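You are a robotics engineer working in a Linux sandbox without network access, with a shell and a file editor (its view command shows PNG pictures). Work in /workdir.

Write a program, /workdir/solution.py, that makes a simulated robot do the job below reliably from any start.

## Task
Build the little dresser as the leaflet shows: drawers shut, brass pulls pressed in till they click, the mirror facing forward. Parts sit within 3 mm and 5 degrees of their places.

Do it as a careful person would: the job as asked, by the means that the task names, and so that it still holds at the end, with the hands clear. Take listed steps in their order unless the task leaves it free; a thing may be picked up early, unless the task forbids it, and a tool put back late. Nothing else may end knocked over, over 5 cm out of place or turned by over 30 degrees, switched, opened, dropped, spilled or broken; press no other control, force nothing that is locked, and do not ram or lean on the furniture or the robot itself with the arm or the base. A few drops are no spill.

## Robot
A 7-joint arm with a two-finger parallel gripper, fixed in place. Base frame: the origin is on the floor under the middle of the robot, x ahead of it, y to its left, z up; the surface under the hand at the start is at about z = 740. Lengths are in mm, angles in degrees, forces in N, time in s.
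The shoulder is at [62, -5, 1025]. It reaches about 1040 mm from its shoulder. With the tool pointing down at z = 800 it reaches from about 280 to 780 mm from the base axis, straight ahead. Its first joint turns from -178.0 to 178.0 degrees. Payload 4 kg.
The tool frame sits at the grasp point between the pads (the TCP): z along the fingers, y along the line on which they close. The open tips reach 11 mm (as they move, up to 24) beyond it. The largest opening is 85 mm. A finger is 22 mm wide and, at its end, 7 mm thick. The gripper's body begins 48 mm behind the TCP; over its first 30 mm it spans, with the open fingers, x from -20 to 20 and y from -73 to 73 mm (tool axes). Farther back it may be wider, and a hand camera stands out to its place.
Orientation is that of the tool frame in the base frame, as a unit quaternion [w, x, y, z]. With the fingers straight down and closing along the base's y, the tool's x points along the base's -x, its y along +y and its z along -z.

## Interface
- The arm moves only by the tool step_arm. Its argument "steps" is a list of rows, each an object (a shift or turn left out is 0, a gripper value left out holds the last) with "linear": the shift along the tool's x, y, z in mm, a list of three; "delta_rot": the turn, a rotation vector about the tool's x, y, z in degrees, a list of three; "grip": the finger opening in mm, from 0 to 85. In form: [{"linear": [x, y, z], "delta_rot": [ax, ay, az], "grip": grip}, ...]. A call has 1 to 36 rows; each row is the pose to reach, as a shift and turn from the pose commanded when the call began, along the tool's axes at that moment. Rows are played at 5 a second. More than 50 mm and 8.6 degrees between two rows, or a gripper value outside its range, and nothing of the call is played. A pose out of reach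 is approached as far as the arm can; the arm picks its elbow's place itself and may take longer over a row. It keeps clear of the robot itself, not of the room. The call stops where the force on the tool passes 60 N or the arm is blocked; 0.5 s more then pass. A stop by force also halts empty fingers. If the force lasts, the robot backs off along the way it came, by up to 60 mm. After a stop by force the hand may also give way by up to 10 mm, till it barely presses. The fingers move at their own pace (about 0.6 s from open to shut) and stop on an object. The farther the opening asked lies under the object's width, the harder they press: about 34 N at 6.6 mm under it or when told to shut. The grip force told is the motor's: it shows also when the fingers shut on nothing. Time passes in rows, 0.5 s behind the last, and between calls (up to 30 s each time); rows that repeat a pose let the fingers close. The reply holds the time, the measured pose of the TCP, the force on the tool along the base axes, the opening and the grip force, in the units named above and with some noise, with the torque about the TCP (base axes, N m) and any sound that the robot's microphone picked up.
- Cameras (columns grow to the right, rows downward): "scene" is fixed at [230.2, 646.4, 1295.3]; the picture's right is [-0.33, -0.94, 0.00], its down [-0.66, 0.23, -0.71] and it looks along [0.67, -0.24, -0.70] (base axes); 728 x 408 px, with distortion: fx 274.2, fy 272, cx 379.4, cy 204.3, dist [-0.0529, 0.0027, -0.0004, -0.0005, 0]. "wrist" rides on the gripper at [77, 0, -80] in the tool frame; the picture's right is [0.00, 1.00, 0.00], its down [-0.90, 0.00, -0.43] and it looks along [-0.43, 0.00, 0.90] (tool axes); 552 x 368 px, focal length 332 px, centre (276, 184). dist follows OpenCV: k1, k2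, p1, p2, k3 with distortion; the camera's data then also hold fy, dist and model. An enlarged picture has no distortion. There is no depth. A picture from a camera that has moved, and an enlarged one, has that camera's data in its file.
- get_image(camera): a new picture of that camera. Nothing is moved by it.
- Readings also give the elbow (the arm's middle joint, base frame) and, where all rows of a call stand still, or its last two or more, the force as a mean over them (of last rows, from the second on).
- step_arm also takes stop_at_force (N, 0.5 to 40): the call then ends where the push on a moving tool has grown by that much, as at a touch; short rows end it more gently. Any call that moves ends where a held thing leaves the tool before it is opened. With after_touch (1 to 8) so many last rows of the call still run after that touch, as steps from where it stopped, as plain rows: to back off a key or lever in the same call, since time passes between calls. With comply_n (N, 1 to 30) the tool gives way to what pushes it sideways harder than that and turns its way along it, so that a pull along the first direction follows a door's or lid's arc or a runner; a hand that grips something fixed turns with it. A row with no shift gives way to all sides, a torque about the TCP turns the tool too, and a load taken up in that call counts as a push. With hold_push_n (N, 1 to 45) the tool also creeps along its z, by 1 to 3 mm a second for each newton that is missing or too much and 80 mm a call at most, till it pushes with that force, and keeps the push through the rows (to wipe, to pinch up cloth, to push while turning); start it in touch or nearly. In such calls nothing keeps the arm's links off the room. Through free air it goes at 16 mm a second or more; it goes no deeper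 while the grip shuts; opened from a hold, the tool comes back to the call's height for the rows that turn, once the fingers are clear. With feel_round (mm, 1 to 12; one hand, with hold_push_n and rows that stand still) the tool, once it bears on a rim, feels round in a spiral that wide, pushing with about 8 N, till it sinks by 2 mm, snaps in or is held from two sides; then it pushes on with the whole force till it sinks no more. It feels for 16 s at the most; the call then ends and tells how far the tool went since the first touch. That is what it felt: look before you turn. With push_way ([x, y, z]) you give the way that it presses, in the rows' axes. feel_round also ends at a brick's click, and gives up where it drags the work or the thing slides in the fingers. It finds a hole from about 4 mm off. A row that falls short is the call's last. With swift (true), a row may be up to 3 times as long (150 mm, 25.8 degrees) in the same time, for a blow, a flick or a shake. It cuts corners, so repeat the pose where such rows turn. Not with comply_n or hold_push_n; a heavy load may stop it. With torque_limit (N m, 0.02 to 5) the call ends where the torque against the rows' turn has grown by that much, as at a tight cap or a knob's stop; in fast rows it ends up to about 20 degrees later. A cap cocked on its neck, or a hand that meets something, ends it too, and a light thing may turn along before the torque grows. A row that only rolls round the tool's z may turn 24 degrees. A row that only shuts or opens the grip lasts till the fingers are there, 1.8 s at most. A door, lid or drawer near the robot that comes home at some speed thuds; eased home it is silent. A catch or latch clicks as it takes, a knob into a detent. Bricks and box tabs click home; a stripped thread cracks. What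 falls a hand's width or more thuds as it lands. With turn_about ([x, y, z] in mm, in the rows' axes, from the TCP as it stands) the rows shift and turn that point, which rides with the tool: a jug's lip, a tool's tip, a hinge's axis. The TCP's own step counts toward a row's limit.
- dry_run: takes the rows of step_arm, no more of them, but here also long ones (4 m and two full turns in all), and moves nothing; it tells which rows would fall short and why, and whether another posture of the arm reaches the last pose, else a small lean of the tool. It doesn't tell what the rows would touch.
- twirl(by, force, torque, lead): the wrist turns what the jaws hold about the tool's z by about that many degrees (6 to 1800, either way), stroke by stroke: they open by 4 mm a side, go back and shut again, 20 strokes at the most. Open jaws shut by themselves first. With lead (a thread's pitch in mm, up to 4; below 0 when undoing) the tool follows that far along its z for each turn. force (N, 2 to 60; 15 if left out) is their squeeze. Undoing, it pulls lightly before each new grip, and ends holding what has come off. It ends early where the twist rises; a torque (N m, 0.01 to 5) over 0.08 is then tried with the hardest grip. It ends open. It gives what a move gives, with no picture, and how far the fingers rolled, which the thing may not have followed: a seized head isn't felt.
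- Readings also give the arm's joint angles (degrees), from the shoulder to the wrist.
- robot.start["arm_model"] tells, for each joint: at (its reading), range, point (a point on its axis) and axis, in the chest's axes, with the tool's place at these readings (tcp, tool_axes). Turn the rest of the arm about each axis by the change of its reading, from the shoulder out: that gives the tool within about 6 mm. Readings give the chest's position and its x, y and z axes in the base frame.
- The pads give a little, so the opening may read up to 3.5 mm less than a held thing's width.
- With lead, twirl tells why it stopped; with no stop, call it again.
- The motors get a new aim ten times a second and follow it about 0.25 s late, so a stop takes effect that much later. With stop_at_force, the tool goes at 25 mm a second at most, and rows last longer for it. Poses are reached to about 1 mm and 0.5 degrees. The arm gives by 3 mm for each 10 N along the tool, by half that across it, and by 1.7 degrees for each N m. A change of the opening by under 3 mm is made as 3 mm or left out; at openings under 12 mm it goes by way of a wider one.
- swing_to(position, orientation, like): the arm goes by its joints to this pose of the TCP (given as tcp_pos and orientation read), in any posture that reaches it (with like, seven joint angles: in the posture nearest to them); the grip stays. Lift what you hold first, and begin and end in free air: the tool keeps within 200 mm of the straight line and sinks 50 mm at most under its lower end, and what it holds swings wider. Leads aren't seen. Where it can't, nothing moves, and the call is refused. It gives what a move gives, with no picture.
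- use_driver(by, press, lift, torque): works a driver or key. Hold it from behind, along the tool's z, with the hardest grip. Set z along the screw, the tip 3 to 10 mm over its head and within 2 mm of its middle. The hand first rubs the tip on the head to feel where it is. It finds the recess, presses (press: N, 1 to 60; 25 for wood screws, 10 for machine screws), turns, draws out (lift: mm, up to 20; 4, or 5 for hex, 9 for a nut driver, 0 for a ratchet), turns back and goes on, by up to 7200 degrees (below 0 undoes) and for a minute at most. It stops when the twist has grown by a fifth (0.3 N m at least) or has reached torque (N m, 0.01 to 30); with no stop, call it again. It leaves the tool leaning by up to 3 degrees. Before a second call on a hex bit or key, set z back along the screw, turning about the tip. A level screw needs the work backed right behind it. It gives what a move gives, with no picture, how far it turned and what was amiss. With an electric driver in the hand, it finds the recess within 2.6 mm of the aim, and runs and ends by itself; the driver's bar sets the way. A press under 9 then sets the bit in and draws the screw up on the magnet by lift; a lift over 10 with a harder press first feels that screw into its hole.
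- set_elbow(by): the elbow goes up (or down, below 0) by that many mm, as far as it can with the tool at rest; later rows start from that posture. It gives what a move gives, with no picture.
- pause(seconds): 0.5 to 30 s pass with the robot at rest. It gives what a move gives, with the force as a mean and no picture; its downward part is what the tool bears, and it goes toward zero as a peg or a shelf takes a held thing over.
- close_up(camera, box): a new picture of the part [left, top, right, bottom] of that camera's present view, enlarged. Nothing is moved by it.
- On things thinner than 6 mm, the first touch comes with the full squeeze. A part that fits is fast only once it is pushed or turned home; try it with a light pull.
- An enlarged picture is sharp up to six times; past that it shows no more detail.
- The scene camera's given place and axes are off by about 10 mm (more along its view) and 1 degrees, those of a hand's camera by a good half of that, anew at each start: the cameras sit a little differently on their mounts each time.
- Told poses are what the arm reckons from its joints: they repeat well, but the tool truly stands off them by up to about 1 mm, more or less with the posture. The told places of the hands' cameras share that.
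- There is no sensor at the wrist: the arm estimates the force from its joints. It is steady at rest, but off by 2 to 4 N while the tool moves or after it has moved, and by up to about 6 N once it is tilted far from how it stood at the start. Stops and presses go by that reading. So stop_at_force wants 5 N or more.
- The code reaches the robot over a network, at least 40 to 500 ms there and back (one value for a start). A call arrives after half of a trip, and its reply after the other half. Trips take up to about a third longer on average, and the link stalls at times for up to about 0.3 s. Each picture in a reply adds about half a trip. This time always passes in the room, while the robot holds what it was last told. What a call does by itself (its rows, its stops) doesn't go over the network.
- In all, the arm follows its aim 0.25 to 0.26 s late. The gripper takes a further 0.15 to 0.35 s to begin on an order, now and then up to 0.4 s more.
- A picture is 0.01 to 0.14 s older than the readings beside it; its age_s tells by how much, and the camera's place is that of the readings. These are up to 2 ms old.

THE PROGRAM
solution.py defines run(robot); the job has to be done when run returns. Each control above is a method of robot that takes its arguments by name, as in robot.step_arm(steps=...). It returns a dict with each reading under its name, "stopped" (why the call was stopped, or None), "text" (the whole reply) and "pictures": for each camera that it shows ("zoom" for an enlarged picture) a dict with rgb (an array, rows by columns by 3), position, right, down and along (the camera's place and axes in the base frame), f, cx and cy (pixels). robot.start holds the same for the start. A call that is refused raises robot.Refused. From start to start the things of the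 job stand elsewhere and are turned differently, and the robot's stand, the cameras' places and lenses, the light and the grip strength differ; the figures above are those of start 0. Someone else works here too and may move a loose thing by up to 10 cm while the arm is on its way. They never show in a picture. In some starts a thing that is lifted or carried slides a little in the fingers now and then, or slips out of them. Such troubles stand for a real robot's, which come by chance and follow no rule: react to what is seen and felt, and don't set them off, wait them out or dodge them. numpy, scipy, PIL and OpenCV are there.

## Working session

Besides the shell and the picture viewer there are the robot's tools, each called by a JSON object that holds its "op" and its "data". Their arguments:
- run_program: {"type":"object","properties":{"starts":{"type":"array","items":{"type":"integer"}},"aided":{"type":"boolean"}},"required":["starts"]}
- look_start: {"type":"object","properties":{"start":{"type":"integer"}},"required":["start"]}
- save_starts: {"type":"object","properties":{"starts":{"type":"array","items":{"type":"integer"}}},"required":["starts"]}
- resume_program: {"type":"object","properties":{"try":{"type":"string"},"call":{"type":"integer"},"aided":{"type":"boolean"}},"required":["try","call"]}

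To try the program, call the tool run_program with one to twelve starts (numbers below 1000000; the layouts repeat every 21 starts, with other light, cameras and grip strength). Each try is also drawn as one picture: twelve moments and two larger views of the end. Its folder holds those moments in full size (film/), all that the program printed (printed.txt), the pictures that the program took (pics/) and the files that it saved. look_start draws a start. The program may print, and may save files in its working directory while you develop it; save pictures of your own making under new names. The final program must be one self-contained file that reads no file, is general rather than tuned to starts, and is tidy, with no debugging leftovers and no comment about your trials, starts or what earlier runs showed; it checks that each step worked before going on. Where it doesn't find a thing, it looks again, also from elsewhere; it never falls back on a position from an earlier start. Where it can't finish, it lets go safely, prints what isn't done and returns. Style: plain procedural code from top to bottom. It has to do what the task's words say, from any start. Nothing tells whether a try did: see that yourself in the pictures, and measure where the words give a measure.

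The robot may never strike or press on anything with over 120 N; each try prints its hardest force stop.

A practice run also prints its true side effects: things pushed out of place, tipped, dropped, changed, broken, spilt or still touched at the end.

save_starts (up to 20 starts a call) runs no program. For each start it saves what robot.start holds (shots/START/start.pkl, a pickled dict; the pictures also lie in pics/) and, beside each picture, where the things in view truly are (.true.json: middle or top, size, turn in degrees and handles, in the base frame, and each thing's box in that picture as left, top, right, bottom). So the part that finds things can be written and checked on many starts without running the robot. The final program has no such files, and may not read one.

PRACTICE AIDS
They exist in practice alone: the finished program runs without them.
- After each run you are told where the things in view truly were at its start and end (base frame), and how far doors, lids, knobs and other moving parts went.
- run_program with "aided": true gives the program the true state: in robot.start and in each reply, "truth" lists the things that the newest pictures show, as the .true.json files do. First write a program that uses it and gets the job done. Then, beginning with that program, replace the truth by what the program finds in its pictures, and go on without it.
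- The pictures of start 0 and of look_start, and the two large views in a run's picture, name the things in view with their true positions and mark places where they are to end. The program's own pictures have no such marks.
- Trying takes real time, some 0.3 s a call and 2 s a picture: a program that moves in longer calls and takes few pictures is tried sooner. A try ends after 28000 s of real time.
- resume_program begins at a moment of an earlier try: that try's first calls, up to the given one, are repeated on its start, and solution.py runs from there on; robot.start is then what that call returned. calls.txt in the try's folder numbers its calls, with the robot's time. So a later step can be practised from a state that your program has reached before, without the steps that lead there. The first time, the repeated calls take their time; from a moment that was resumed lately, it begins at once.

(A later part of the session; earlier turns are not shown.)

```bash
cd /workdir; cat src/d_sight.py
```

```text
# ---------------------------------------------------------------- seeing

# Each colour as a line of points (log red/green, log green/blue), with the table's grey at zero.
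HUES = {GREY: [(-0.01, 0), (0.03, 0.04)], GREEN: [(-0.11, 0.06), (-0.45, 0.25)],
        RED: [(0.36, 0.1), (0.58, 0.3), (0.68, 0.6), (0.85, 1.4)],
        PALE: [(0.17, 0.26), (0.27, 0.42), (0.36, 0.4), (0.42, 0.6)],
        PURPLE: [(0.4, -0.15), (1.2, -0.3)], BRASS: [(0.17, 0.6), (0.3, 1.0), (0.45, 1.7)]}


def colour_table():
    """How likely each colour is, over a grid of hues in steps of 0.02 from -1."""
    grid = np.stack(np.meshgrid(*2 * [np.arange(150) * 0.02 - 1], indexing="ij"), 2)
    distance = []
    for line in HUES.values():
        points = np.concatenate([np.linspace(a, b, 20) for a, b in zip(line, line[1:])])
        distance.append(np.linalg.norm((grid[:, :, None] - points) * (1, 0.7), axis=3).min(2))
    likely = np.exp((np.min(distance, 0) - distance) / 0.025)
    likely /= likely.sum(0)
    return np.stack([*likely, np.full((150, 150), 0.5)], 2).astype(np.float32)


def colour_at(boxes, points):
    """The colour of the box that each point lies in, or -1."""
    inside = ((points[:, None] > boxes[:, 0:6:2]) & (points[:, None] < boxes[:, 1:6:2])).all(2)
    return np.where(inside.any(1), boxes[inside.argmax(1), 6], -1)


def box_edges(boxes):
    """Points on the outer edges and colour borders: places, ways, ways out, and edge numbers."""
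    found = [np.zeros((0, 9))]
    for box, axis, i, j in product(boxes, range(3), (0, 1), (0, 1)):
        u, v = (axis + 1) % 3, (axis + 2) % 3
        low, high = box[2 * axis] + 1, box[2 * axis + 1] - 1
        count = int((high - low) / 1.5)
        points = np.zeros((max(count, 0), 3))
        points[:, axis] = low + (np.arange(count) + 0.5) / max(count, 1) * (high - low)
        points[:, u], points[:, v] = box[2 * u + i], box[2 * v + j]
        corners = np.array([0.3 * (a * np.eye(3)[u] + b * np.eye(3)[v])
                            for a, b in product((-1, 1), repeat=2)])
        around = np.array([colour_at(boxes, points + corner) for corner in corners])
        filled = (around >= 0).sum(0)
        keep = (filled == 1) | ((filled < 4) & (around > box[6]).any(0))
        found.append(np.c_[points, np.tile(np.eye(3)[axis], (len(points), 1)),
                           (around < 0).T @ corners][keep])
    points, ways, outward = np.split(np.concatenate(found), 3, axis=1)
    numbers = np.unique(np.c_[points * (1 - ways), outward].round(1), axis=0, return_inverse=True)[1]
    return points, ways, outward, numbers.ravel()


def box_skin(boxes):
    """Points spread over the outer faces: places, normals as long as their areas, and colours."""
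    found = []
    for box, axis, end in product(boxes, range(3), (0, 1)):
        low, size = box[0:6:2], box[1:6:2] - box[0:6:2]
        area = size.prod() / size[axis]
        count = int(4 * np.sqrt(area)) + 1
        shares = np.insert((np.arange(1, count + 1)[:, None] * (0.7549, 0.5698)) % 1, axis, end, 1)
        points, normal = low + shares * size, (2 * end - 1) * np.eye(3)[axis]
        rows = np.c_[points, np.tile([*normal * area / count, box[6]], (count, 1))]
        found.append(rows[colour_at(boxes, points + 0.1 * normal) < 0])
    rows = np.concatenate(found)
    return rows[:, :3], rows[:, 3:6], rows[:, 6].astype(int)


COLOUR_TABLE = colour_table()
SKINS = {kind: box_skin(boxes) for kind, boxes in BOXES.items()}
# A pull is round: it has no edges to go by.
EDGES = {kind: box_edges(boxes[:0] if kind == "pull" else boxes) for kind, boxes in BOXES.items()}


def hues(rgb):
    logs = np.log(cv2.GaussianBlur(rgb.astype(np.float32), (0, 0), 0.7) + 6)
    return logs[..., :2] - logs[..., 1:]


def white_of(rgb):
    """The hue of the grey things in a picture."""
    all_hues = hues(rgb)[rgb.min(2) > 50]
    white = np.array([0, 0.05])
    for width in (0.12, 0.08, 0.05):
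        white = np.median(all_hues[np.abs(all_hues - white).max(1) < width], 0)
    return white


def project(view, points):
    """The pixels of points that are given in the camera's frame."""
    return view.centre + view.focus * points[..., :2] / np.maximum(points[..., 2:], 1)


def view_of(shot):
    """A picture with its camera, its colours and its gradients; the fingers are blanked out."""
    told = pose(shot["position"])
    told[:3, :3] = Rotation.from_matrix(np.c_[shot["right"], shot["down"], shot["along"]]).as_matrix()
    view = SimpleNamespace(told=told, tool=told @ inverse(MOUNT), focus=shot["f"], rgb=shot["rgb"],
                           centre=np.array([shot["cx"], shot["cy"]]) - 0.5)
    covered = np.zeros(view.rgb.shape[:2], np.uint8)
    for box in hand_boxes(state.reply["gripper_width"]):
        if box[4] > -60:
            corners = apply(inverse(MOUNT @ state.camera_error), list(product(*box[:6].reshape(3, 2))))
            cv2.fillConvexPoly(covered, cv2.convexHull(project(view, corners).astype(np.int32)), 1)
    view.free = cv2.dilate(covered, np.ones((7, 7), np.uint8)) == 0
    view.free[[0, 1, -2, -1]] = view.free[:, [0, 1, -2, -1]] = False
    cells = np.clip((hues(view.rgb) - state.white + 1.01) / 0.02, 0, 149).astype(int)
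    view.colours = COLOUR_TABLE[cells[..., 0], cells[..., 1]]
    view.colours[~view.free] = 0.4
    smooth = cv2.GaussianBlur(view.rgb.astype(np.float32), (0, 0), 0.6)
    level = cv2.GaussianBlur(smooth.mean(2), (0, 0), 6)[..., None] + 25
    view.slopes = [cv2.Scharr(smooth, -1, *order) / 32 / level * view.free[..., None]
                   for order in ((1, 0), (0, 1))]
    return view


def look(box=None):
    """A view from the hand camera, or an enlarged part of it."""
    if box is None:
        view = view_of(state.robot.get_image(camera="wrist")["pictures"]["wrist"])
    else:
        view = view_of(state.robot.close_up(camera="wrist", box=box)["pictures"]["zoom"])
    state.aim = view.tool
    if state.held:
        state.poses[state.held] = view.tool @ state.grasp
    return view


def camera_of(view):
    return view.told @ state.camera_error


def pixels_of(view, points):
    return project(view, apply(inverse(camera_of(view)), points))


def rays_of(view, pixels):
    """The points that these pixels show at a depth of 1."""
    flat = (np.reshape(pixels, (-1, 2)) - view.centre) / view.focus
    return apply(camera_of(view), np.c_[flat, np.ones(len(flat))])


def pixel_index(view, pixels):
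    """Row and column of the nearest pixels; those outside fall on the blanked border."""
    spots = np.clip(np.rint(pixels), 0, np.array(view.free.shape[::-1]) - 1).astype(int)
    return spots[..., 1], spots[..., 0]


def cast(eye, points, things):
    """Where rays from the eye through the points first hit (1 is at the point), and what colour."""
    rays = points - eye
    first = np.where(rays[:, 2] < 0, (state.table - 2 - eye[2]) / np.minimum(rays[:, 2], -1e-6), 1e6)
    colour = np.full(len(rays), GREY)
    for name, frame in things.items():
        boxes = boxes_of(name)
        start, ways = apply(inverse(frame), eye), rays @ frame[:3, :3] + 1e-9
        low, high = ((boxes[:, i:6:2] - start) / ways[:, None] for i in (0, 1))
        enter, leave = np.minimum(low, high).max(2), np.maximum(low, high).min(2)
        enter[(enter >= leave) | (enter < 0)] = np.inf
        nearer = enter.min(1) < first
        first[nearer], colour[nearer] = enter.min(1)[nearer], boxes[enter.argmin(1), 6][nearer]
    return first, colour


def things_near(point, distance=260):
    return {name: frame for name, frame in state.poses.items()
            if np.linalg.norm(frame[:2, 3] - point[:2]) < distance or name == state.held}


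def edge_lines(name, things, view, reach):
    """Short search lines across those edges of one of the things that should show in a view.

    Along each line, `evidence` tells how well an edge between the expected colours shows.
    """
    points, ways, outward, numbers = EDGES[kind_of(name)]
    camera, frame = camera_of(view), things[name]
    seen = apply(inverse(camera) @ frame, points)
    pixels = project(view, seen)
    along = project(view, apply(inverse(camera) @ frame, points + ways)) - pixels
    length = np.linalg.norm(along, axis=1) + 1e-9
    spaced = np.diff(np.floor(np.cumsum(np.minimum(length * 1.5 / 5, 1))), prepend=0) > 0
    keep = np.nonzero(spaced & view.free[pixel_index(view, pixels)] & (seen[:, 2] > 30))[0]
    keep = keep[cast(camera[:3, 3], apply(frame, (points + outward)[keep]), things)[0] > 0.999]
    if len(keep) < 4:
        return None
    seen, pixels, along = seen[keep], pixels[keep], along[keep] / length[keep, None]
    edge = numbers[keep] + 1000 * list(things).index(name)
    normal = along[:, ::-1] * (-1, 1)

    probes = pixels + np.array([-3.5, -1.2, 1.2, 3.5])[:, None, None] * normal
    beyond_a, a, b, beyond_b = cast(camera[:3, 3], rays_of(view, probes), things)[1].reshape(4, -1)
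    stride = 0.5 if reach <= 8 else 1.0
    steps = np.arange(-int(reach), int(reach) + 0.1, stride)
    spots = (pixels[:, None] + steps[:, None] * normal[:, None]).astype(np.float32)
    gx, gy = (sum(cv2.remap(slope, (spots + by * along[:, None]).astype(np.float32), None,
                            cv2.INTER_LINEAR) for by in (-1.5, 0, 1.5)) / 3 for slope in view.slopes)
    across = np.linalg.norm(gx * normal[:, None, :1] + gy * normal[:, None, 1:], axis=2)
    strength = across ** 3 / ((gx ** 2 + gy ** 2).sum(2) + 1e-6)
    before, after = (pixel_index(view, spots + by * normal[:, None]) for by in (-2, 2))
    a0, a1, b0, b1 = (view.colours[(*at, colour[:, None])] for colour in (a, b) for at in (before, after))
    border = np.maximum(a0 * (1 - a1) * (a != GREY)[:, None], b1 * (1 - b0) * (b != GREY)[:, None])
    agreement = np.where((a == b)[:, None], 0.5 * np.maximum(a0, a1), border)
    evidence = strength / (strength + 0.05) * (0.15 + 0.85 * agreement)
    keep = (a != b) | ((a == beyond_a) & (b == beyond_b))
    return SimpleNamespace(view=view, steps=steps, **{key: value[keep] for key, value in dict(
        seen=seen, pixels=pixels, normal=normal, edge=edge,
        strength=strength, evidence=evidence, border=a != b).items()})


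def sensitivity(lines, pivot):
    """How many pixels each edge point moves along its line per mm and per degree at the pivot."""
    x, y, z = lines.seen.T
    nx, ny = lines.normal.T
    to_pivot = inverse(pivot) @ camera_of(lines.view)
    way = (np.c_[nx, ny, -(nx * x + ny * y) / z] * (lines.view.focus / z)[:, None]) @ to_pivot[:3, :3].T
    return np.c_[way, np.radians(np.cross(apply(to_pivot, lines.seen), way))]


def nearest_edges(lines, width):
    """For each line the offset of the likeliest edge, and how much it counts."""
    left, middle, right = lines.strength[:, :-2], lines.strength[:, 1:-1], lines.strength[:, 2:]
    worth = lines.evidence[:, 1:-1] * ((middle >= left) & (middle > right))
    best = np.arange(len(worth)), (worth / (1 + (lines.steps[1:-1] / width) ** 2)).argmax(1)
    fine = 0.5 * (left - right)[best] / np.minimum((left - 2 * middle + right)[best], -1e-9)
    return lines.steps[1:-1][best[1]] + np.clip(fine, -1, 1) * np.diff(lines.steps)[0], worth[best]


def with_riders(name, frame):
    """A thing's pose, with those of the parts that are in it or on it."""
    return {name: frame, **{part: frame @ place for part, place in state.riders.get(name, {}).items()}}


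def note(name, frame):
    """Notes where a thing is; what rides on it goes along."""
    state.poses.update(with_riders(name, frame))
    for stand, riders in state.riders.items():
        if name in riders:
            riders[name] = inverse(state.poses[stand]) @ frame


def fit(name, frame, views, spread, pivot=None, alone=False):
    """Fits a thing's edges to the views, from a guess that may be off by `spread` at the pivot.

    The edges of what rides on it count too, unless it is fitted `alone`.  Gives the pose, the
    share of the expected edges that were found there, and the matches.
    """
    pivot = frame if pivot is None else pivot
    spread = np.array(spread, float)
    error = np.zeros(6)

    def lines_now(scale):
        group = with_riders(name, moved(pivot, error) @ inverse(pivot) @ frame)
        things = {**things_near(frame[:3, 3]), **group}
        doubt = 2.5 * scale * (spread[:3].max() + 1.5 * spread[3:].max())
        found = [edge_lines(part, things, view, np.clip(doubt * view.focus / np.linalg.norm(
            middle_of(part, place) - view.told[:3, 3]), 5, 60))
            for part, place in group.items() for view in views if part == name or not alone]
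        return [(lines, sensitivity(lines, moved(pivot, error))) for lines in found
                if lines and len(lines.seen)]

    for scale in (1, 0.6, 0.3, 0.12):
        trials = state.random.normal(size=(1200, 6)) * spread * scale
        trials[:300] *= 0.3
        score = -0.5 * (((error + trials) / spread) ** 2).sum(1)
        for lines, slope in lines_now(scale):
            moves = slope @ trials.T
            width = np.maximum(0.3 * moves.std(1), 0.8)[:, None, None]
            fade = 1 + ((lines.steps[:, None] - lines.steps) / width) ** 2
            cells = np.rint((moves - lines.steps[0]) / np.diff(lines.steps)[0]).astype(int)
            score += 2 * np.take_along_axis((lines.evidence[:, None] / fade).max(2),
                                            np.clip(cells, 0, len(lines.steps) - 1), 1).sum(0)
        error += trials[np.argsort(-score)[:4]].mean(0)

    for width in (2.5, 1.5, 1.2):
        matches = [(lines, slope, *nearest_edges(lines, width)) for lines, slope in lines_now(0)]
        if not matches:
            return frame, 0, []
        slope, gap, worth = (np.concatenate(column) for column in list(zip(*matches))[1:])
        scale = np.concatenate([m[0].view.focus / m[0].seen[:, 2] for m in matches])
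        noise = np.hypot(0.5, 0.25 * scale)
        # Each edge may be off as a whole, by its rounding or its lighting.
        edge = np.unique(np.concatenate([m[0].edge for m in matches]), return_inverse=True)[1]
        terms = np.c_[slope, np.eye(edge.max() + 1)[edge] * np.hypot(0.2, 0.2 * scale)[:, None]]
        firmness = np.r_[spread ** -2, np.ones(edge.max() + 1)]
        step = np.zeros(6)
        for _ in range(5):
            weight = 4 * worth / (1 + ((gap - slope @ step) / (width * noise)) ** 2) ** 2
            step = np.linalg.solve(terms.T * weight @ terms + np.diag(firmness), terms.T @ (weight * gap)
                                   - firmness * np.pad(error, (0, edge.max() + 1)))[:6]
        error += step
    border = np.concatenate([m[0].border for m in matches])
    hit = (np.abs(gap - slope @ step) < 2.2 * noise) & (worth > np.where(border, 0.15, 0.08))
    counts = np.where(border, 1, 0.3)
    return moved(pivot, error) @ inverse(pivot) @ frame, counts @ hit / (counts.sum() + 2), matches


def colour_match(name, frame, view, moves=np.zeros((1, 3)), rays=300):
    """How well a view shows the colours of a thing at this pose, for each of some small shifts."""
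    things = with_riders(name, frame)
    targets = []
    for part, place in things.items():
        boxes = boxes_of(part)
        picks = boxes[state.random.integers(len(boxes), size=rays // len(things))]
        targets.append(apply(place, state.random.uniform(picks[:, 0:6:2] - 8, picks[:, 1:6:2] + 8)))
    targets = np.concatenate(targets)
    colour = cast(camera_of(view)[:3, 3], targets, things)[1]
    middle = middle_of(name, frame)
    pixels = pixels_of(view, targets) + (pixels_of(view, middle + moves) - pixels_of(view, middle))[:, None]
    weight = (colour != GLASS) / np.maximum(np.bincount(colour)[colour], rays / 12)
    return view.colours[(*pixel_index(view, pixels), colour)] @ weight / max(weight.sum(), 2)


def best_view(point, views):
    """The view that shows the surroundings of a point most freely."""
    ring = point + 70 * np.array(list(product((-1, -0.4, 0.4, 1), (-1, -0.4, 0.4, 1), (0,))))
    return max(views, key=lambda view: view.free[pixel_index(view, pixels_of(view, ring))].mean()
               - np.linalg.norm(view.told[:3, 3] - point) / 3000)


def search(name, views, around, radius):
    """A few poses on the table, best first, at which the views show the colours of a thing."""
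    rest = RESTING.get(kind_of(name), np.eye(4))
    middle = middle_of(name, rest)
    group = with_riders(name, rest)
    own = np.setdiff1d(np.concatenate([boxes_of(part)[:, 6] for part in group]), (GREY, GLASS))
    others = obstacles(without=[*group, "table", "leaflet"])
    square = np.array(list(product(np.linspace(-1, 1, 9), np.linspace(-1, 1, 9), (0,))))
    found = []
    for x, y in product(np.arange(-radius, radius + 1, 50), repeat=2):
        spot = np.array([around[0] + x, around[1] + y, state.table + middle[2]])
        if (not 180 < np.linalg.norm((spot - state.shoulder)[:2]) < 950
                or clearance(shift(*spot), np.array([[-1, 1, -1, 1, -99, 1]]), others) < 0):
            continue
        view = best_view(spot, views)
        at = pixel_index(view, pixels_of(view, spot + max(35, middle[2]) * square))
        if (view.colours[at][:, own.astype(int)].sum(1) * view.free[at]).mean() > 0.08:
            for yaw in range(0, 360, 10):
                frame = shift(*spot) @ turn(z=yaw) @ shift(*-middle) @ rest
                scores = colour_match(name, frame, view, 24 * square)
                found.append((scores.max(), shift(*24 * square[scores.argmax()]) @ frame))
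    distinct = []
    for score, frame in sorted(found, key=lambda entry: -entry[0]):
        if score < 0.55 or len(distinct) == 4:
            break
        if (all(d > 40 or a > 35 for d, a in (apart(frame, other) for other in distinct))
                and clearance(frame, boxes_of(name), others) > -12):
            distinct.append(frame)
    return distinct


def face_right_way(name, view):
    """Turns the noted top or pull holder half round if its holes or pins show on the other side."""
    def fitness(frame):
        if name == "top":
            holes = pixels_of(view, apply(frame, list(product((-72, -68, 68, 72), (35, 39), (20,)))))
            return -view.rgb[pixel_index(view, holes)][view.free[pixel_index(view, holes)], 0].mean()
        heads = apply(frame, list(product((-46, -34, -6, 6, 34, 46), (-10, -7), (16,))))
        return view.colours[pixel_index(view, pixels_of(view, heads))][:, BRASS].mean()

    if name in ("top", "pull holder"):
        note(name, max(state.poses[name], state.poses[name] @ turn(z=180), key=fitness))


def find(name, views, around, radius):
    """Looks for a thing on the table and notes its pose; tells whether it was found."""
    best_merit, best = 0.9 if name == "leaflet" else 1.25, None
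    for frame in search(name, views, around, radius):
        view = best_view(middle_of(name, frame), views)
        for spread in ((6, 6, 2, 0.4, 0.4, 4), (2, 2, 2, 0.4, 0.4, 1.5)):
            frame, share, _ = fit(name, frame, [view], spread)
        merit = share + colour_match(name, frame, view, rays=2000)[0]
        if merit > best_merit:
            best_merit, best = merit, (frame, view)
    if best:
        note(name, best[0])
        face_right_way(name, best[1])
    return best is not None


def pad_middle(view):
    """How far beside the TCP the pads' middle shows, by the lines where rubber and metal meet."""
    opening = state.reply["gripper_width"]
    lines = []
    for side in (-1, 1):
        y, z = np.meshgrid(side * (opening / 2 + np.arange(-1, 4.5, 0.1)),
                           tips(opening) - np.arange(10, 30))
        pixels = pixels_of(view, apply(view.tool, np.stack([np.full(y.shape, 11), y, z], 2)))
        light = cv2.remap(view.rgb.mean(2), pixels.astype(np.float32), None, cv2.INTER_CUBIC).mean(0)
        lines.append(np.average(y[0], weights=np.maximum(np.gradient(light), 1e-3) ** 3))
    return np.mean(lines)


def solve_camera(sightings, plinth):
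    """The camera's error on its mount and the plinth's pose that suit the fits of all views."""
    def misses(x):
        found = []
        for frame, (lines, _, gap, worth) in sightings:
            to_camera = inverse(moved(lines.view.told, x[:6])) @ moved(plinth, x[6:])
            seen = apply(to_camera @ inverse(frame) @ camera_of(lines.view), lines.seen)
            miss = ((project(lines.view, seen) - lines.pixels) * lines.normal).sum(1) - gap
            found.append(miss * np.sqrt(worth))
        return found

    spread = np.array([3, 3, 3, 0.3, 0.3, 0.3, 20, 20, 0.5, 0.03, 0.03, 5])
    x = least_squares(lambda x: np.concatenate([*misses(x), x / spread]), np.zeros(12),
                      loss="soft_l1", f_scale=0.7).x
    return moved(np.eye(4), x[:6]), moved(plinth, x[6:]), max(np.median(np.abs(m)) for m in misses(x))


def upright(frame):
    return shift(*frame[:3, 3]) @ turn(z=bearing(frame[:3, 0]))


def resting(name, frame):
    """The nearest pose in which the thing rests on the table."""
    return (shift(z=state.table - frame[2, 3]) @ upright(frame)
            @ RESTING.get(kind_of(name), np.eye(4)))
```

```bash
cd /workdir; cat src/dd_loose.py src/e_round.py
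```

```text
# ---------------------------------------------------------------- seeing a part in any pose

QUARTER_TURNS = np.array([turn(*by) for by in Rotation.create_group("O").as_rotvec(degrees=True)])
RIMS = np.array([(radius * np.cos(angle), y, radius * np.sin(angle))
                 for radius, y in ((6.5, -14), (7.55, -13.55), (8, -12.5), (8, -1.5), (7.55, -0.45), (6.5, 0),
                                   (2.7, 7), (1.8, 8))
                 for angle in np.arange(40) * np.pi / 20])


def near(points, spot):
    """Whether these points lie within the ground that is searched round a spot."""
    return np.linalg.norm((points - spot)[..., :2], axis=-1) < 200


def spread_out(image, radii):
    """Lets the peaks of an image fade out over these radii."""
    return np.max([cv2.dilate(image, cv2.getStructuringElement(cv2.MORPH_ELLIPSE, (2 * r + 1,) * 2))
                   * np.float32(1 - i / len(radii)) for i, r in enumerate(radii)], 0)


def backdrop(name, view):
    """By pixel, how far off the known things apart from this one are, and their colours near it."""
    things = {other: frame for other, frame in state.poses.items() if other != name}
    height, width = view.free.shape
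    grid = np.stack(np.meshgrid(np.arange(1.5, width, 4), np.arange(1.5, height, 4)), 2)
    depth, colour = (cv2.resize(np.float32(found).reshape(grid.shape[:2]), (width, height),
                                interpolation=cv2.INTER_NEAREST)
                     for found in cast(camera_of(view)[:3, 3], rays_of(view, grid), things))
    return depth, cv2.dilate(np.float32(colour[..., None] == np.arange(GLASS)), np.ones((7, 7)))


def patches(name, view):
    """The patches in a part's colours that no other known thing accounts for.

    Each has its pixels, and the place and area that it has if it lies on the known things.
    """
    depth, expected = backdrop(name, view)
    colours = view.colours[..., :GLASS] * (1 - expected) * view.free[..., None]
    own = colours[..., np.setdiff1d(SKINS[kind_of(name)][2], GLASS)].sum(2)
    core = cv2.morphologyEx(np.uint8(own > 0.5), cv2.MORPH_OPEN, np.ones((3, 3)))
    # At its rim a patch blends with the ground and looks pale.
    count, labels = cv2.connectedComponents(cv2.dilate(core, np.ones((5, 5))) & (own + colours[..., PALE] > 0.5))
    eye = camera_of(view)[:3, 3]
    found = []
    for label in range(1, count):
        at = np.nonzero(labels == label)
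        pixels, distance = np.column_stack(at[::-1]), np.median(depth[at]) - 8
        found.append(SimpleNamespace(pixels=pixels, area=len(pixels) * (distance / view.focus) ** 2,
                                     place=eye + distance * (rays_of(view, pixels.mean(0))[0] - eye)))
    return [patch for patch in found if 0.1 < patch.area / bulk_of(name) < 2.5]


def clues(name, view):
    """What a view shows that the known things, apart from this one, do not account for.

    `colours` tells by pixel and colour how much a surface there would explain, `edges` does so
    by pixel and direction, coarsely and finely, and `depth` tells how far off the known things are.
    """
    things = {other: frame for other, frame in state.poses.items() if other != name}
    depth, expected = backdrop(name, view)
    colours = view.colours - (view.colours[..., :GLASS] * expected).max(2, keepdims=True)
    colours[..., GLASS] = 0
    colours[~view.free] = 0

    explained = np.zeros(view.free.shape, np.uint8)
    for lines in filter(None, (edge_lines(other, things, view, 5) for other in things)):
        explained[pixel_index(view, lines.pixels)] = 1
    explained = cv2.dilate(explained, np.ones((6, 6), np.uint8))[..., None]
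    gx, gy = view.slopes
    across = np.stack([np.linalg.norm(gy * np.cos(angle) - gx * np.sin(angle), axis=2)
                       for angle in np.float32(np.arange(8) * np.pi / 8)], 2)
    strength = across ** 5 / ((gx ** 2 + gy ** 2).sum(2, keepdims=True) ** 2 + 1e-9)
    evidence = strength / (strength + 0.06)
    colours -= 1.5 * explained * evidence.max(2, keepdims=True)
    evidence *= 1 - np.float32(0.7) * explained
    edges = [(spread_out(evidence, radii) - 0.2) * view.free[..., None]
             for radii in ((1, 3, 5, 8), (0, 1, 2))]
    return SimpleNamespace(view=view, colours=colours, edges=edges,
                           depth=cv2.dilate(depth, np.ones((5, 5))))


def likeness(name, frames, all_clues, fine=True, most=600):
    """How well a part at each of these poses would account for the clues; goes by `most` points."""
    (points, normals, colours), (corners, ways, outward, _) = (
        [column[::len(column) // most + 1] for column in table[kind_of(name)]]
        for table in (SKINS, EDGES))
    skin_step, edge_step = (len(table[kind_of(name)][0]) // most + 1 for table in (SKINS, EDGES))
    scores = []
    for batch in np.array_split(frames, len(frames) * most // 100000 + 1):
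        score = 0
        for clue in all_clues:
            local = np.float32(inverse(camera_of(clue.view)) @ batch)
            axes, origin = local[:, :3, :3].transpose(0, 2, 1), local[:, None, :3, 3]
            eye = -origin @ local[:, :3, :3]

            seen = np.float32(points) @ axes + origin
            at = pixel_index(clue.view, project(clue.view, seen))
            area = np.maximum(eye[:, 0] @ normals.T - (points * normals).sum(1), 0)
            area *= (seen[..., 2] < clue.depth[at] + 8) / np.maximum(seen[..., 2], 20) ** 3
            score += 0.1 * skin_step * clue.view.focus ** 2 * (area * clue.colours[(*at, colours)]).sum(1)

            seen = np.float32(corners) @ axes + origin
            pixels = project(clue.view, seen)
            at = pixel_index(clue.view, pixels)
            dx, dy = np.moveaxis(project(clue.view, seen + np.float32(ways) @ axes) - pixels, 2, 0)
            shown = ((eye - corners) * outward > 0).any(2) & (seen[..., 2] < clue.depth[at] + 8)
            direction = np.rint(np.arctan2(dy, dx) * 8 / np.pi).astype(int) % 8
            score += 1.5 * edge_step * (np.hypot(dx, dy) * shown * clue.edges[fine][(*at, direction)]).sum(1)
        scores.append(score)
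    return np.concatenate(scores)


def jitter(frames, pivot, spread, count):
    """For each pose, itself and others that are shifted and turned at random at a point of the part."""
    steps = state.random.normal(size=(len(frames) * count, 6)) * spread
    steps *= state.random.uniform(0.2, 1.3, (len(steps), 1))
    steps[::count] = 0
    moves = np.tile(np.eye(4), (len(steps), 1, 1))
    moves[:, :3, :3] = Rotation.from_rotvec(steps[:, 3:], degrees=True).as_matrix()
    moves[:, :3, 3] = steps[:, :3]
    return np.repeat(frames, count, 0) @ pivot @ moves @ inverse(pivot)


def climb(name, frames, all_clues, pivot, spread, rounds, **detail):
    """Improves each of the poses by random steps that get smaller; gives them best first."""
    frames = np.reshape(frames, (-1, 4, 4))
    for scale in np.geomspace(1, 0.2, rounds):
        trials = jitter(frames, pivot, scale * np.array(spread), 30)
        scores = likeness(name, trials, all_clues, **detail).reshape(-1, 30)
        frames = trials[scores.argmax(1) + 30 * np.arange(len(frames))]
    return frames[np.argsort(-scores.max(1))]


def proof(name, frame, view):
    """How well the edges of a part show at this pose; a short edge counts nearly like a long one."""
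    lines = edge_lines(name, {**things_near(frame[:3, 3]), name: frame}, view, 5)
    if not lines or not len(lines.seen):
        return 0
    gap, worth = nearest_edges(lines, 1.5)
    noise = np.hypot(0.65, 0.33 * view.focus / lines.seen[:, 2])
    found = np.minimum(worth / np.where(lines.border, 0.35, 0.15), 1) * np.exp(-0.5 * (gap / noise) ** 2)
    _, edge, counts = np.unique(lines.edge, return_inverse=True, return_counts=True)
    return np.sum(np.where(lines.border, found - 0.55, found / 2 - 0.2) / np.sqrt(counts[edge]))


def fit_pull(name, starts, views, spread):
    """Fits the outline of a pull to the brass patch nearest to it in each view, from some guesses.

    Gives the pose, and by how many mm the outlines still differ.
    """
    ways = about("z", np.arange(32) * np.pi / 16)[:, :2, 0]
    middle = middle_of(name, starts[0])
    screens = {other: frame for other, frame in things_near(middle).items() if other != name}
    outlines = []
    for view in views:
        scale = view.focus / np.linalg.norm(middle - view.told[:3, 3])
        gap, pixels = min(((np.linalg.norm(patch.pixels - pixels_of(view, middle), axis=1).min() / scale,
                            patch.pixels) for patch in patches(name, view)),
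                          key=lambda entry: entry[0], default=(np.inf, None))
        if gap < 15:
            outlines.append((view, scale, (pixels @ ways.T).max(0) + 0.4))
    if not outlines:
        return starts[0], np.inf

    def pose_for(x, start):
        pivot = upright(start @ shift(*middle_of(name)))
        return moved(pivot, x * spread) @ inverse(pivot) @ start

    def misses(x, start, shown):
        rims = apply(pose_for(x, start), RIMS)
        return np.concatenate([((pixels_of(view, rims[seen]) @ ways.T).max(0) - reach) / scale
                               for (view, scale, reach), seen in zip(outlines, shown)] + [0.15 * x])

    def fitted(start, hiding):
        rims = apply(shift(z=0.7) @ start, RIMS)
        hits = [cast(camera_of(view)[:3, 3], rims, screens)[0] for view, _, _ in outlines]
        result = least_squares(misses, np.zeros(6), loss="soft_l1", f_scale=0.2, ftol=1e-4,
                               args=(start, [hit >= (min(hit.max(), 1) if hiding else 0) for hit in hits]))
        return pose_for(result.x, start), np.abs(result.fun[:-6]).mean()

    best = sorted((fitted(start, False) for start in starts), key=lambda entry: entry[1])
    return min((fitted(frame, True) for frame, _ in best[:4]), key=lambda entry: entry[1])


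def settled(name, frame):
    """A pull's pose, made exact if it about lies flat or stands on its face on a known surface."""
    head = apply(frame, (0, -7, 0))
    things = {other: place for other, place in things_near(head).items() if other != name}
    ground = max(head[2] - cast(head, head[None] - (0, 0, 1), things)[0][0], state.table)
    for tilt, height in ((0, 8), (90, 7)):
        exact = pose((*head[:2], ground + height), (0, 0, bearing(frame[:3, 1]) - 90)) @ turn(x=tilt)
        if abs(exact[:3, 1] @ frame[:3, 1]) > 0.96 and abs(head[2] - ground - height) < 2.5:
            return exact @ shift(y=7)
    return frame


def locate_pull(name, views, spot):
    """The pose near a spot in which the views best show a pull, and how convincing that is."""
    found = [(view, [patch for patch in patches(name, view) if near(patch.place, spot)]) for view in views]
    if not any(some for _, some in found):
        return None, 0
    spots = np.concatenate([patch.place + np.outer(np.linspace(0, 0.5, 80), view.told[:3, 3] - patch.place)
                            for view, some in found for patch in some])
    votes = -0.002 * spots[:, 2]
    for view, some in found:
        scale = view.focus / np.linalg.norm(spots - view.told[:3, 3], axis=1)
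        votes += np.max([min(patch.area / 250, 1) / (1 + np.sum(
            (pixels_of(view, spots) - patch.pixels.mean(0)) ** 2, 1) / (5 * scale) ** 2)
            for patch in some] + [0 * votes], 0)
    starts = [pose(spots[votes.argmax()], (0, 0, yaw)) @ turn(x=tilt) @ shift(y=5)
              for tilt, step in ((0, 45), (45, 90), (90, 360)) for yaw in range(0, 360, step)]
    frame, miss = fit_pull(name, starts, views, (3, 3, 3, 25, 0, 25))
    return settled(name, frame), 1 - miss


def guesses(name, clue, count):
    """Random poses in which a fallen part could lie where a view shows its colours."""
    size = np.ptp(corners_of(name), axis=0)
    own = np.maximum(clue.colours[..., np.unique(SKINS[kind_of(name)][2])].max(2), 0)
    weight = cv2.GaussianBlur(own, (0, 0), np.median(size) / 10 + 1).ravel().astype(float) ** 2 + 1e-4
    spots = state.random.choice(len(weight), count, p=weight / weight.sum())
    eye = camera_of(clue.view)[:3, 3]
    rays = rays_of(clue.view, np.column_stack(np.unravel_index(spots, own.shape)[::-1])) - eye
    ground = np.maximum(eye[2] + rays[:, 2] * clue.depth.ravel()[spots], state.table)

    chance = np.abs(QUARTER_TURNS[:, 2, :3]) @ (1 / size)
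    faces = QUARTER_TURNS[state.random.choice(24, count, p=chance / chance.sum()), :3, :3]
    tilts = state.random.normal(size=(count, 3)) * state.random.choice((0, 10, 25), (count, 1))
    frames = np.tile(np.eye(4), (count, 1, 1))
    frames[:, :3, :3] = (about("z", state.random.uniform(0, 2 * np.pi, count))
                         @ Rotation.from_rotvec(tilts, degrees=True).as_matrix() @ faces)
    height = ground + np.abs(frames[:, 2, :3]) @ size / 2 + state.random.choice((0, 0, 20), count)
    frames[:, :3, 3] = eye + rays * ((height - eye[2]) / np.minimum(rays[:, 2], -0.1))[:, None]
    return frames @ shift(*-middle_of(name))


def coverage(name, frame, clue):
    """The area that a part at this pose would fill in a view, and the share of it that shows so."""
    view = clue.view
    pixels = pixels_of(view, corners_of(name, frame))
    grid = np.stack(np.meshgrid(*np.linspace(pixels.min(0), pixels.max(0), 80).T), 2).reshape(-1, 2)
    at = pixel_index(view, grid)
    depth, colour = cast(camera_of(view)[:3, 3], rays_of(view, grid), {name: frame})
    shown = (colour != GREY) & (colour != GLASS) & (depth < clue.depth[at] + 8) & view.free[at]
    area = np.ptp(pixels, axis=0).prod() * np.sum((depth[shown] / view.focus) ** 2) / len(grid)
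    return area, clue.colours[(*at, colour)][shown].sum() / max(shown.sum(), 1)


def locate(name, views, spot, guess=None):
    """The pose near a spot in which the views best show a part, and how convincing that is."""
    if kind_of(name) == "pull":
        return locate_pull(name, views, spot)
    all_clues = [clues(name, view) for view in views]
    pivot = shift(*middle_of(name))
    extent = np.ptp(corners_of(name), axis=0)
    size = np.linalg.norm(extent)
    others = obstacles(without=[name, "table"])

    def best_of(frames, count, **detail):
        scores = likeness(name, frames, all_clues, **detail)
        return frames[np.lexsort((-scores, ~near((frames @ pivot)[:, :3, 3], spot)))[:count]]

    def spread(share):
        return share * np.repeat((size, 90), 3)

    def fitted(frame):
        frame = fit(name, frame, views, (3, 3, 3, 1.5, 1.5, 1.5), frame @ pivot)[0]
        sunk = max(-clearance(frame, boxes_of(name), others)[0],
                   state.table - apply(frame, SKINS[kind_of(name)][0])[:, 2].min())
        merit = np.mean([proof(name, frame, clue.view) + 2 * np.prod(coverage(name, frame, clue)) / size
                         for clue in all_clues])
        return frame, merit - 0.5 * max(sunk - 2.5, 0)

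    frames = np.concatenate([best_of(guesses(name, clue, 5000), 15, fine=False, most=100)
                             for clue in all_clues])
    if guess is not None:
        frames = np.concatenate([frames, guess[None]])
    frames = climb(name, frames, all_clues, pivot, spread(0.1), 12, fine=False, most=150)
    # A part looks much the same when it is turned over.
    overturns = pivot @ QUARTER_TURNS @ inverse(pivot)
    frames = best_of((frames[:6:2, None] @ overturns).reshape(-1, 4, 4), 30, fine=False)
    frames = climb(name, frames, all_clues, pivot, spread(0.05), 10, fine=False, most=250)
    frames = climb(name, frames[:12], all_clues, pivot, spread(0.02), 10)
    found = [fitted(frame) for frame in frames[:6]]
    alike = np.abs(np.abs(QUARTER_TURNS[:, :3, :3]) @ extent - extent).max(1) < 0.1 * size
    found += [fitted(frame) for frame in max(found, key=lambda entry: entry[1])[0] @ overturns[alike]]
    frame = max(found, key=lambda entry: entry[1])[0]
    areas, shares = np.transpose([coverage(name, frame, clue) for clue in all_clues])
    edges = fit(name, frame, views, np.full(6, 0.3))[1]
    return frame, max(areas @ shares / (areas.sum() + size), edges - 0.25)


# ---------------------------------------------------------------- looking round

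LOOSE = ("plinth", "drawer 1", "drawer 2", "drawer 3", "top", "rack", "post holder", "pull holder",
         "leaflet")
SWEEPS = (np.linspace(-45, 85, 5), np.linspace(-70, 110, 7))


def viewpoint(point, heading, slant, distance):
    """The tool's pose from which the camera looks at a point, `slant` off the vertical."""
    tool = downward(heading, slant + 25.5)
    camera = tool @ MOUNT
    return shift(*(point - distance * camera[:3, 2] - camera[:3, 3])) @ tool


def views_from(tools, most=99):
    """Views from the first of these poses that the arm can get to."""
    views = []
    for tool in tools:
        if (len(views) < most and posture(tool)[1] > 3
                and room_along(tool[None], obstacles())[0] > 20 and travel(tool)):
            views.append(look())
    return views


def views_of(name, frame, distance, most):
    """A few views from above of a thing at this pose, from ways that differ."""
    point = middle_of(name, frame)
    screens = {other: place for other, place in things_near(point).items()
               if other not in with_riders(name, frame)}
    outward = bearing(point - state.shoulder)
    views, ways = [], []
    for slant, heading in ((-5, 0), *product((-28, 25), (70, -70, 0, 110, -110, 35, -35, 150, -150))):
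        tool = viewpoint(point, outward + heading, slant, distance)
        camera = tool @ MOUNT
        if (len(views) < most and all(way @ camera[:3, 2] < 0.93 for way in ways)
                and cast(camera[:3, 3], point[None], screens)[0] > 1 - 60 / distance
                and (found := views_from([tool]))):
            views += found
            ways.append(camera[:3, 2])
    return views


def keep_above(height):
    """Lifts the hand over a height above the table and keeps it there, since things stand unseen."""
    state.unseen = 0
    if height and apply(state.aim, hand_corners(state.opening))[:, 2].min() < state.table + height + 20:
        plain = shift(*state.aim[:3, 3]) @ downward(bearing(state.aim[:3, 3] - state.shoulder))
        for tool, reach in product((state.aim, plain), (700, 550, 450)):
            if travel(waypoint(tool, state.table + height + 100, reach)):
                break
    state.unseen = height


def sweep(azimuths):
    """Views of the whole table, the near half first."""
    views = []
    for reach, slant, order in ((420, -5, 1), (720, 25, -1)):
        views += views_from([viewpoint(
            apply(turn(z=azimuth), (reach, 0, state.table)) + state.shoulder * (1, 1, 0),
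            azimuth, slant, 530) for azimuth in azimuths[::order]])
    return views


def survey():
    """Sweeps the camera over the table until all things of the kit are found."""
    views = []
    for azimuths in SWEEPS:
        views += sweep(azimuths)
        missing = [name for name in LOOSE
                   if name not in state.poses and not find(name, views, state.shoulder, 900)]
        if not missing:
            break
    if set(missing) - {"leaflet"}:
        raise Trouble(f"not found: {', '.join(missing)}")
    state.unseen = 0
    return views


def find_again(name):
    """Looks for a thing that is no longer where it stood on the table; tells whether it was found."""
    before = state.poses[name]
    middle = middle_of(name, before)
    keep_above(0 if name in STEPS else 180)
    views, found = [], False
    for distance, most, radius in ((480, 1, 150), (540, 3, 300)):
        if not found:
            views += views_of(name, before, distance, most)
            found = bool(views) and find(name, views, middle, radius)
    if found and name == "plinth" and apart(before, state.poses[name])[1] > 90:
        note(name, state.poses[name] @ turn(z=180))
    state.unseen = 0
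    return found


def track_down(name, spot):
    """Looks for a part round a spot, from afar and then from near; gives its pose if it shows."""
    distance = 130 + np.linalg.norm(np.ptp(corners_of(name), axis=0))
    keep_above(150)
    views = views_of(name, shift(*spot[:2], state.table + 20) @ shift(*-middle_of(name)),
                     300 + distance / 2, 3)
    guess = None
    for _ in range(3):
        for stand in STOCK:
            place = state.poses[stand][:3, 3]
            if views and guess is None and near(place, spot) and not refine(stand, views, (5, 5, 0.5, 0.1, 0.1, 4)):
                find(stand, views, place, 100)
        frame, share = locate(name, views, spot, guess) if views else (None, 0)
        if frame is None or not -5 < middle_of(name, frame)[2] - state.table < 330:
            break
        if guess is not None and np.linalg.norm(middle_of(name, frame) - spot) < 40:
            return frame if share > 0.3 and len(views) > 1 else None
        spot, guess, state.poses[name], state.unseen = middle_of(name, frame), frame, frame, 0
        close = views_of(name, frame, distance, 4)
        views = close if len(close) > 1 else close + views
        del state.poses[name]
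    return None


def likely_spots(name):
    """Where a missing part last was, and then where sweeps over the table show its colours."""
    last = state.lost[name]
    yield last
    for azimuths in SWEEPS:
        keep_above(150)
        found = [patch for view in sweep(azimuths) for patch in patches(name, view)
                 if np.linalg.norm((patch.place - state.shoulder)[:2]) < 950]
        if "leaflet" in state.poses:
            leaflet = solids(state.poses["leaflet"], boxes_of("leaflet"))
            found = [patch for patch in found if patch.place[2] < state.table + 25
                     or clearance(shift(*patch.place), np.zeros((1, 6)), leaflet)[0] > 12]
        for _ in range(3):
            if found:
                spot = max(found, key=lambda patch: min(patch.area / bulk_of(name), 0.7)
                           - np.linalg.norm(patch.place - last) / 1000).place
                found = [patch for patch in found if np.linalg.norm(patch.place - spot) > 100]
                yield spot


def seek(name):
    """Finds a missing part and notes how it lies."""
    frame = next((frame for frame in (track_down(name, spot) for spot in likely_spots(name))
                  if frame is not None), None)
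    state.unseen = 0
    if frame is None:
        raise Impasse(f"the {name} is not to be found")
    del state.lost[name]
    note(name, tidied(name, frame))
    if kind_of(name) == "pull" and state.poses[name][2, 2] > 0.9999:
        state.stances[name] = np.eye(4)


def calibrate():
    """Finds how the camera sits on the hand, from views of the plinth from all sides."""
    for _ in range(3):
        plinth = resting("plinth", state.poses["plinth"])
        outward = bearing(plinth[:3, 3] - state.shoulder)
        views = views_from([viewpoint(
            apply(shift(*plinth[:3, 3]) @ turn(z=outward), (x, y, 0)), outward + heading, slant, distance)
            for heading, slant, distance, x, y in (
                (130, 0, 320, 0, 0), (90, -25, 350, 0, -50), (45, 0, 290, -50, 40),
                (0, 15, 310, 50, -60), (0, -25, 400, 0, 70), (-45, -25, 350, -60, -40),
                (-90, 5, 300, 60, 30), (-130, -15, 330, 0, 0), (-60, -20, 200, -30, -50),
                (0, -20, 190, 50, 40), (60, -20, 200, -40, 50))])
        sightings = []
        for view in views:
            frame = fit("plinth", plinth, [view], (9, 9, 5, 0.8, 0.8, 1.5))[0]
            frame, share, matches = fit("plinth", frame, [view], (2, 2, 2, 0.5, 0.5, 0.5))
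            if share > 0.5:
                sightings.append((frame, matches[0]))
        if len(sightings) >= max(4, len(views) - 1):
            error, plinth, miss = solve_camera(sightings, plinth)
            if miss < 0.6:
                state.camera_error = error
                state.pad_middle = np.median([pad_middle(view) for view in views])
                return note("plinth", resting("plinth", plinth))
        if not find_again("plinth"):
            break
    raise Trouble("the views of the plinth do not agree")


def refine(name, views, spread=(2.5, 2.5, 0.7, 0.15, 0.15, 1)):
    """Measures a thing on the table anew; tells whether it is still about where it was."""
    before = resting(name, state.poses[name])
    frame, share, _ = fit(name, before, views, spread)
    if share < 0.65 and name == "rack":
        frame, share, _ = max((frame, share, None), fit(name, before, views, spread, alone=True),
                              key=lambda result: result[1])
    if share > 0.5:
        note(name, frame)
    return share > 0.5
```

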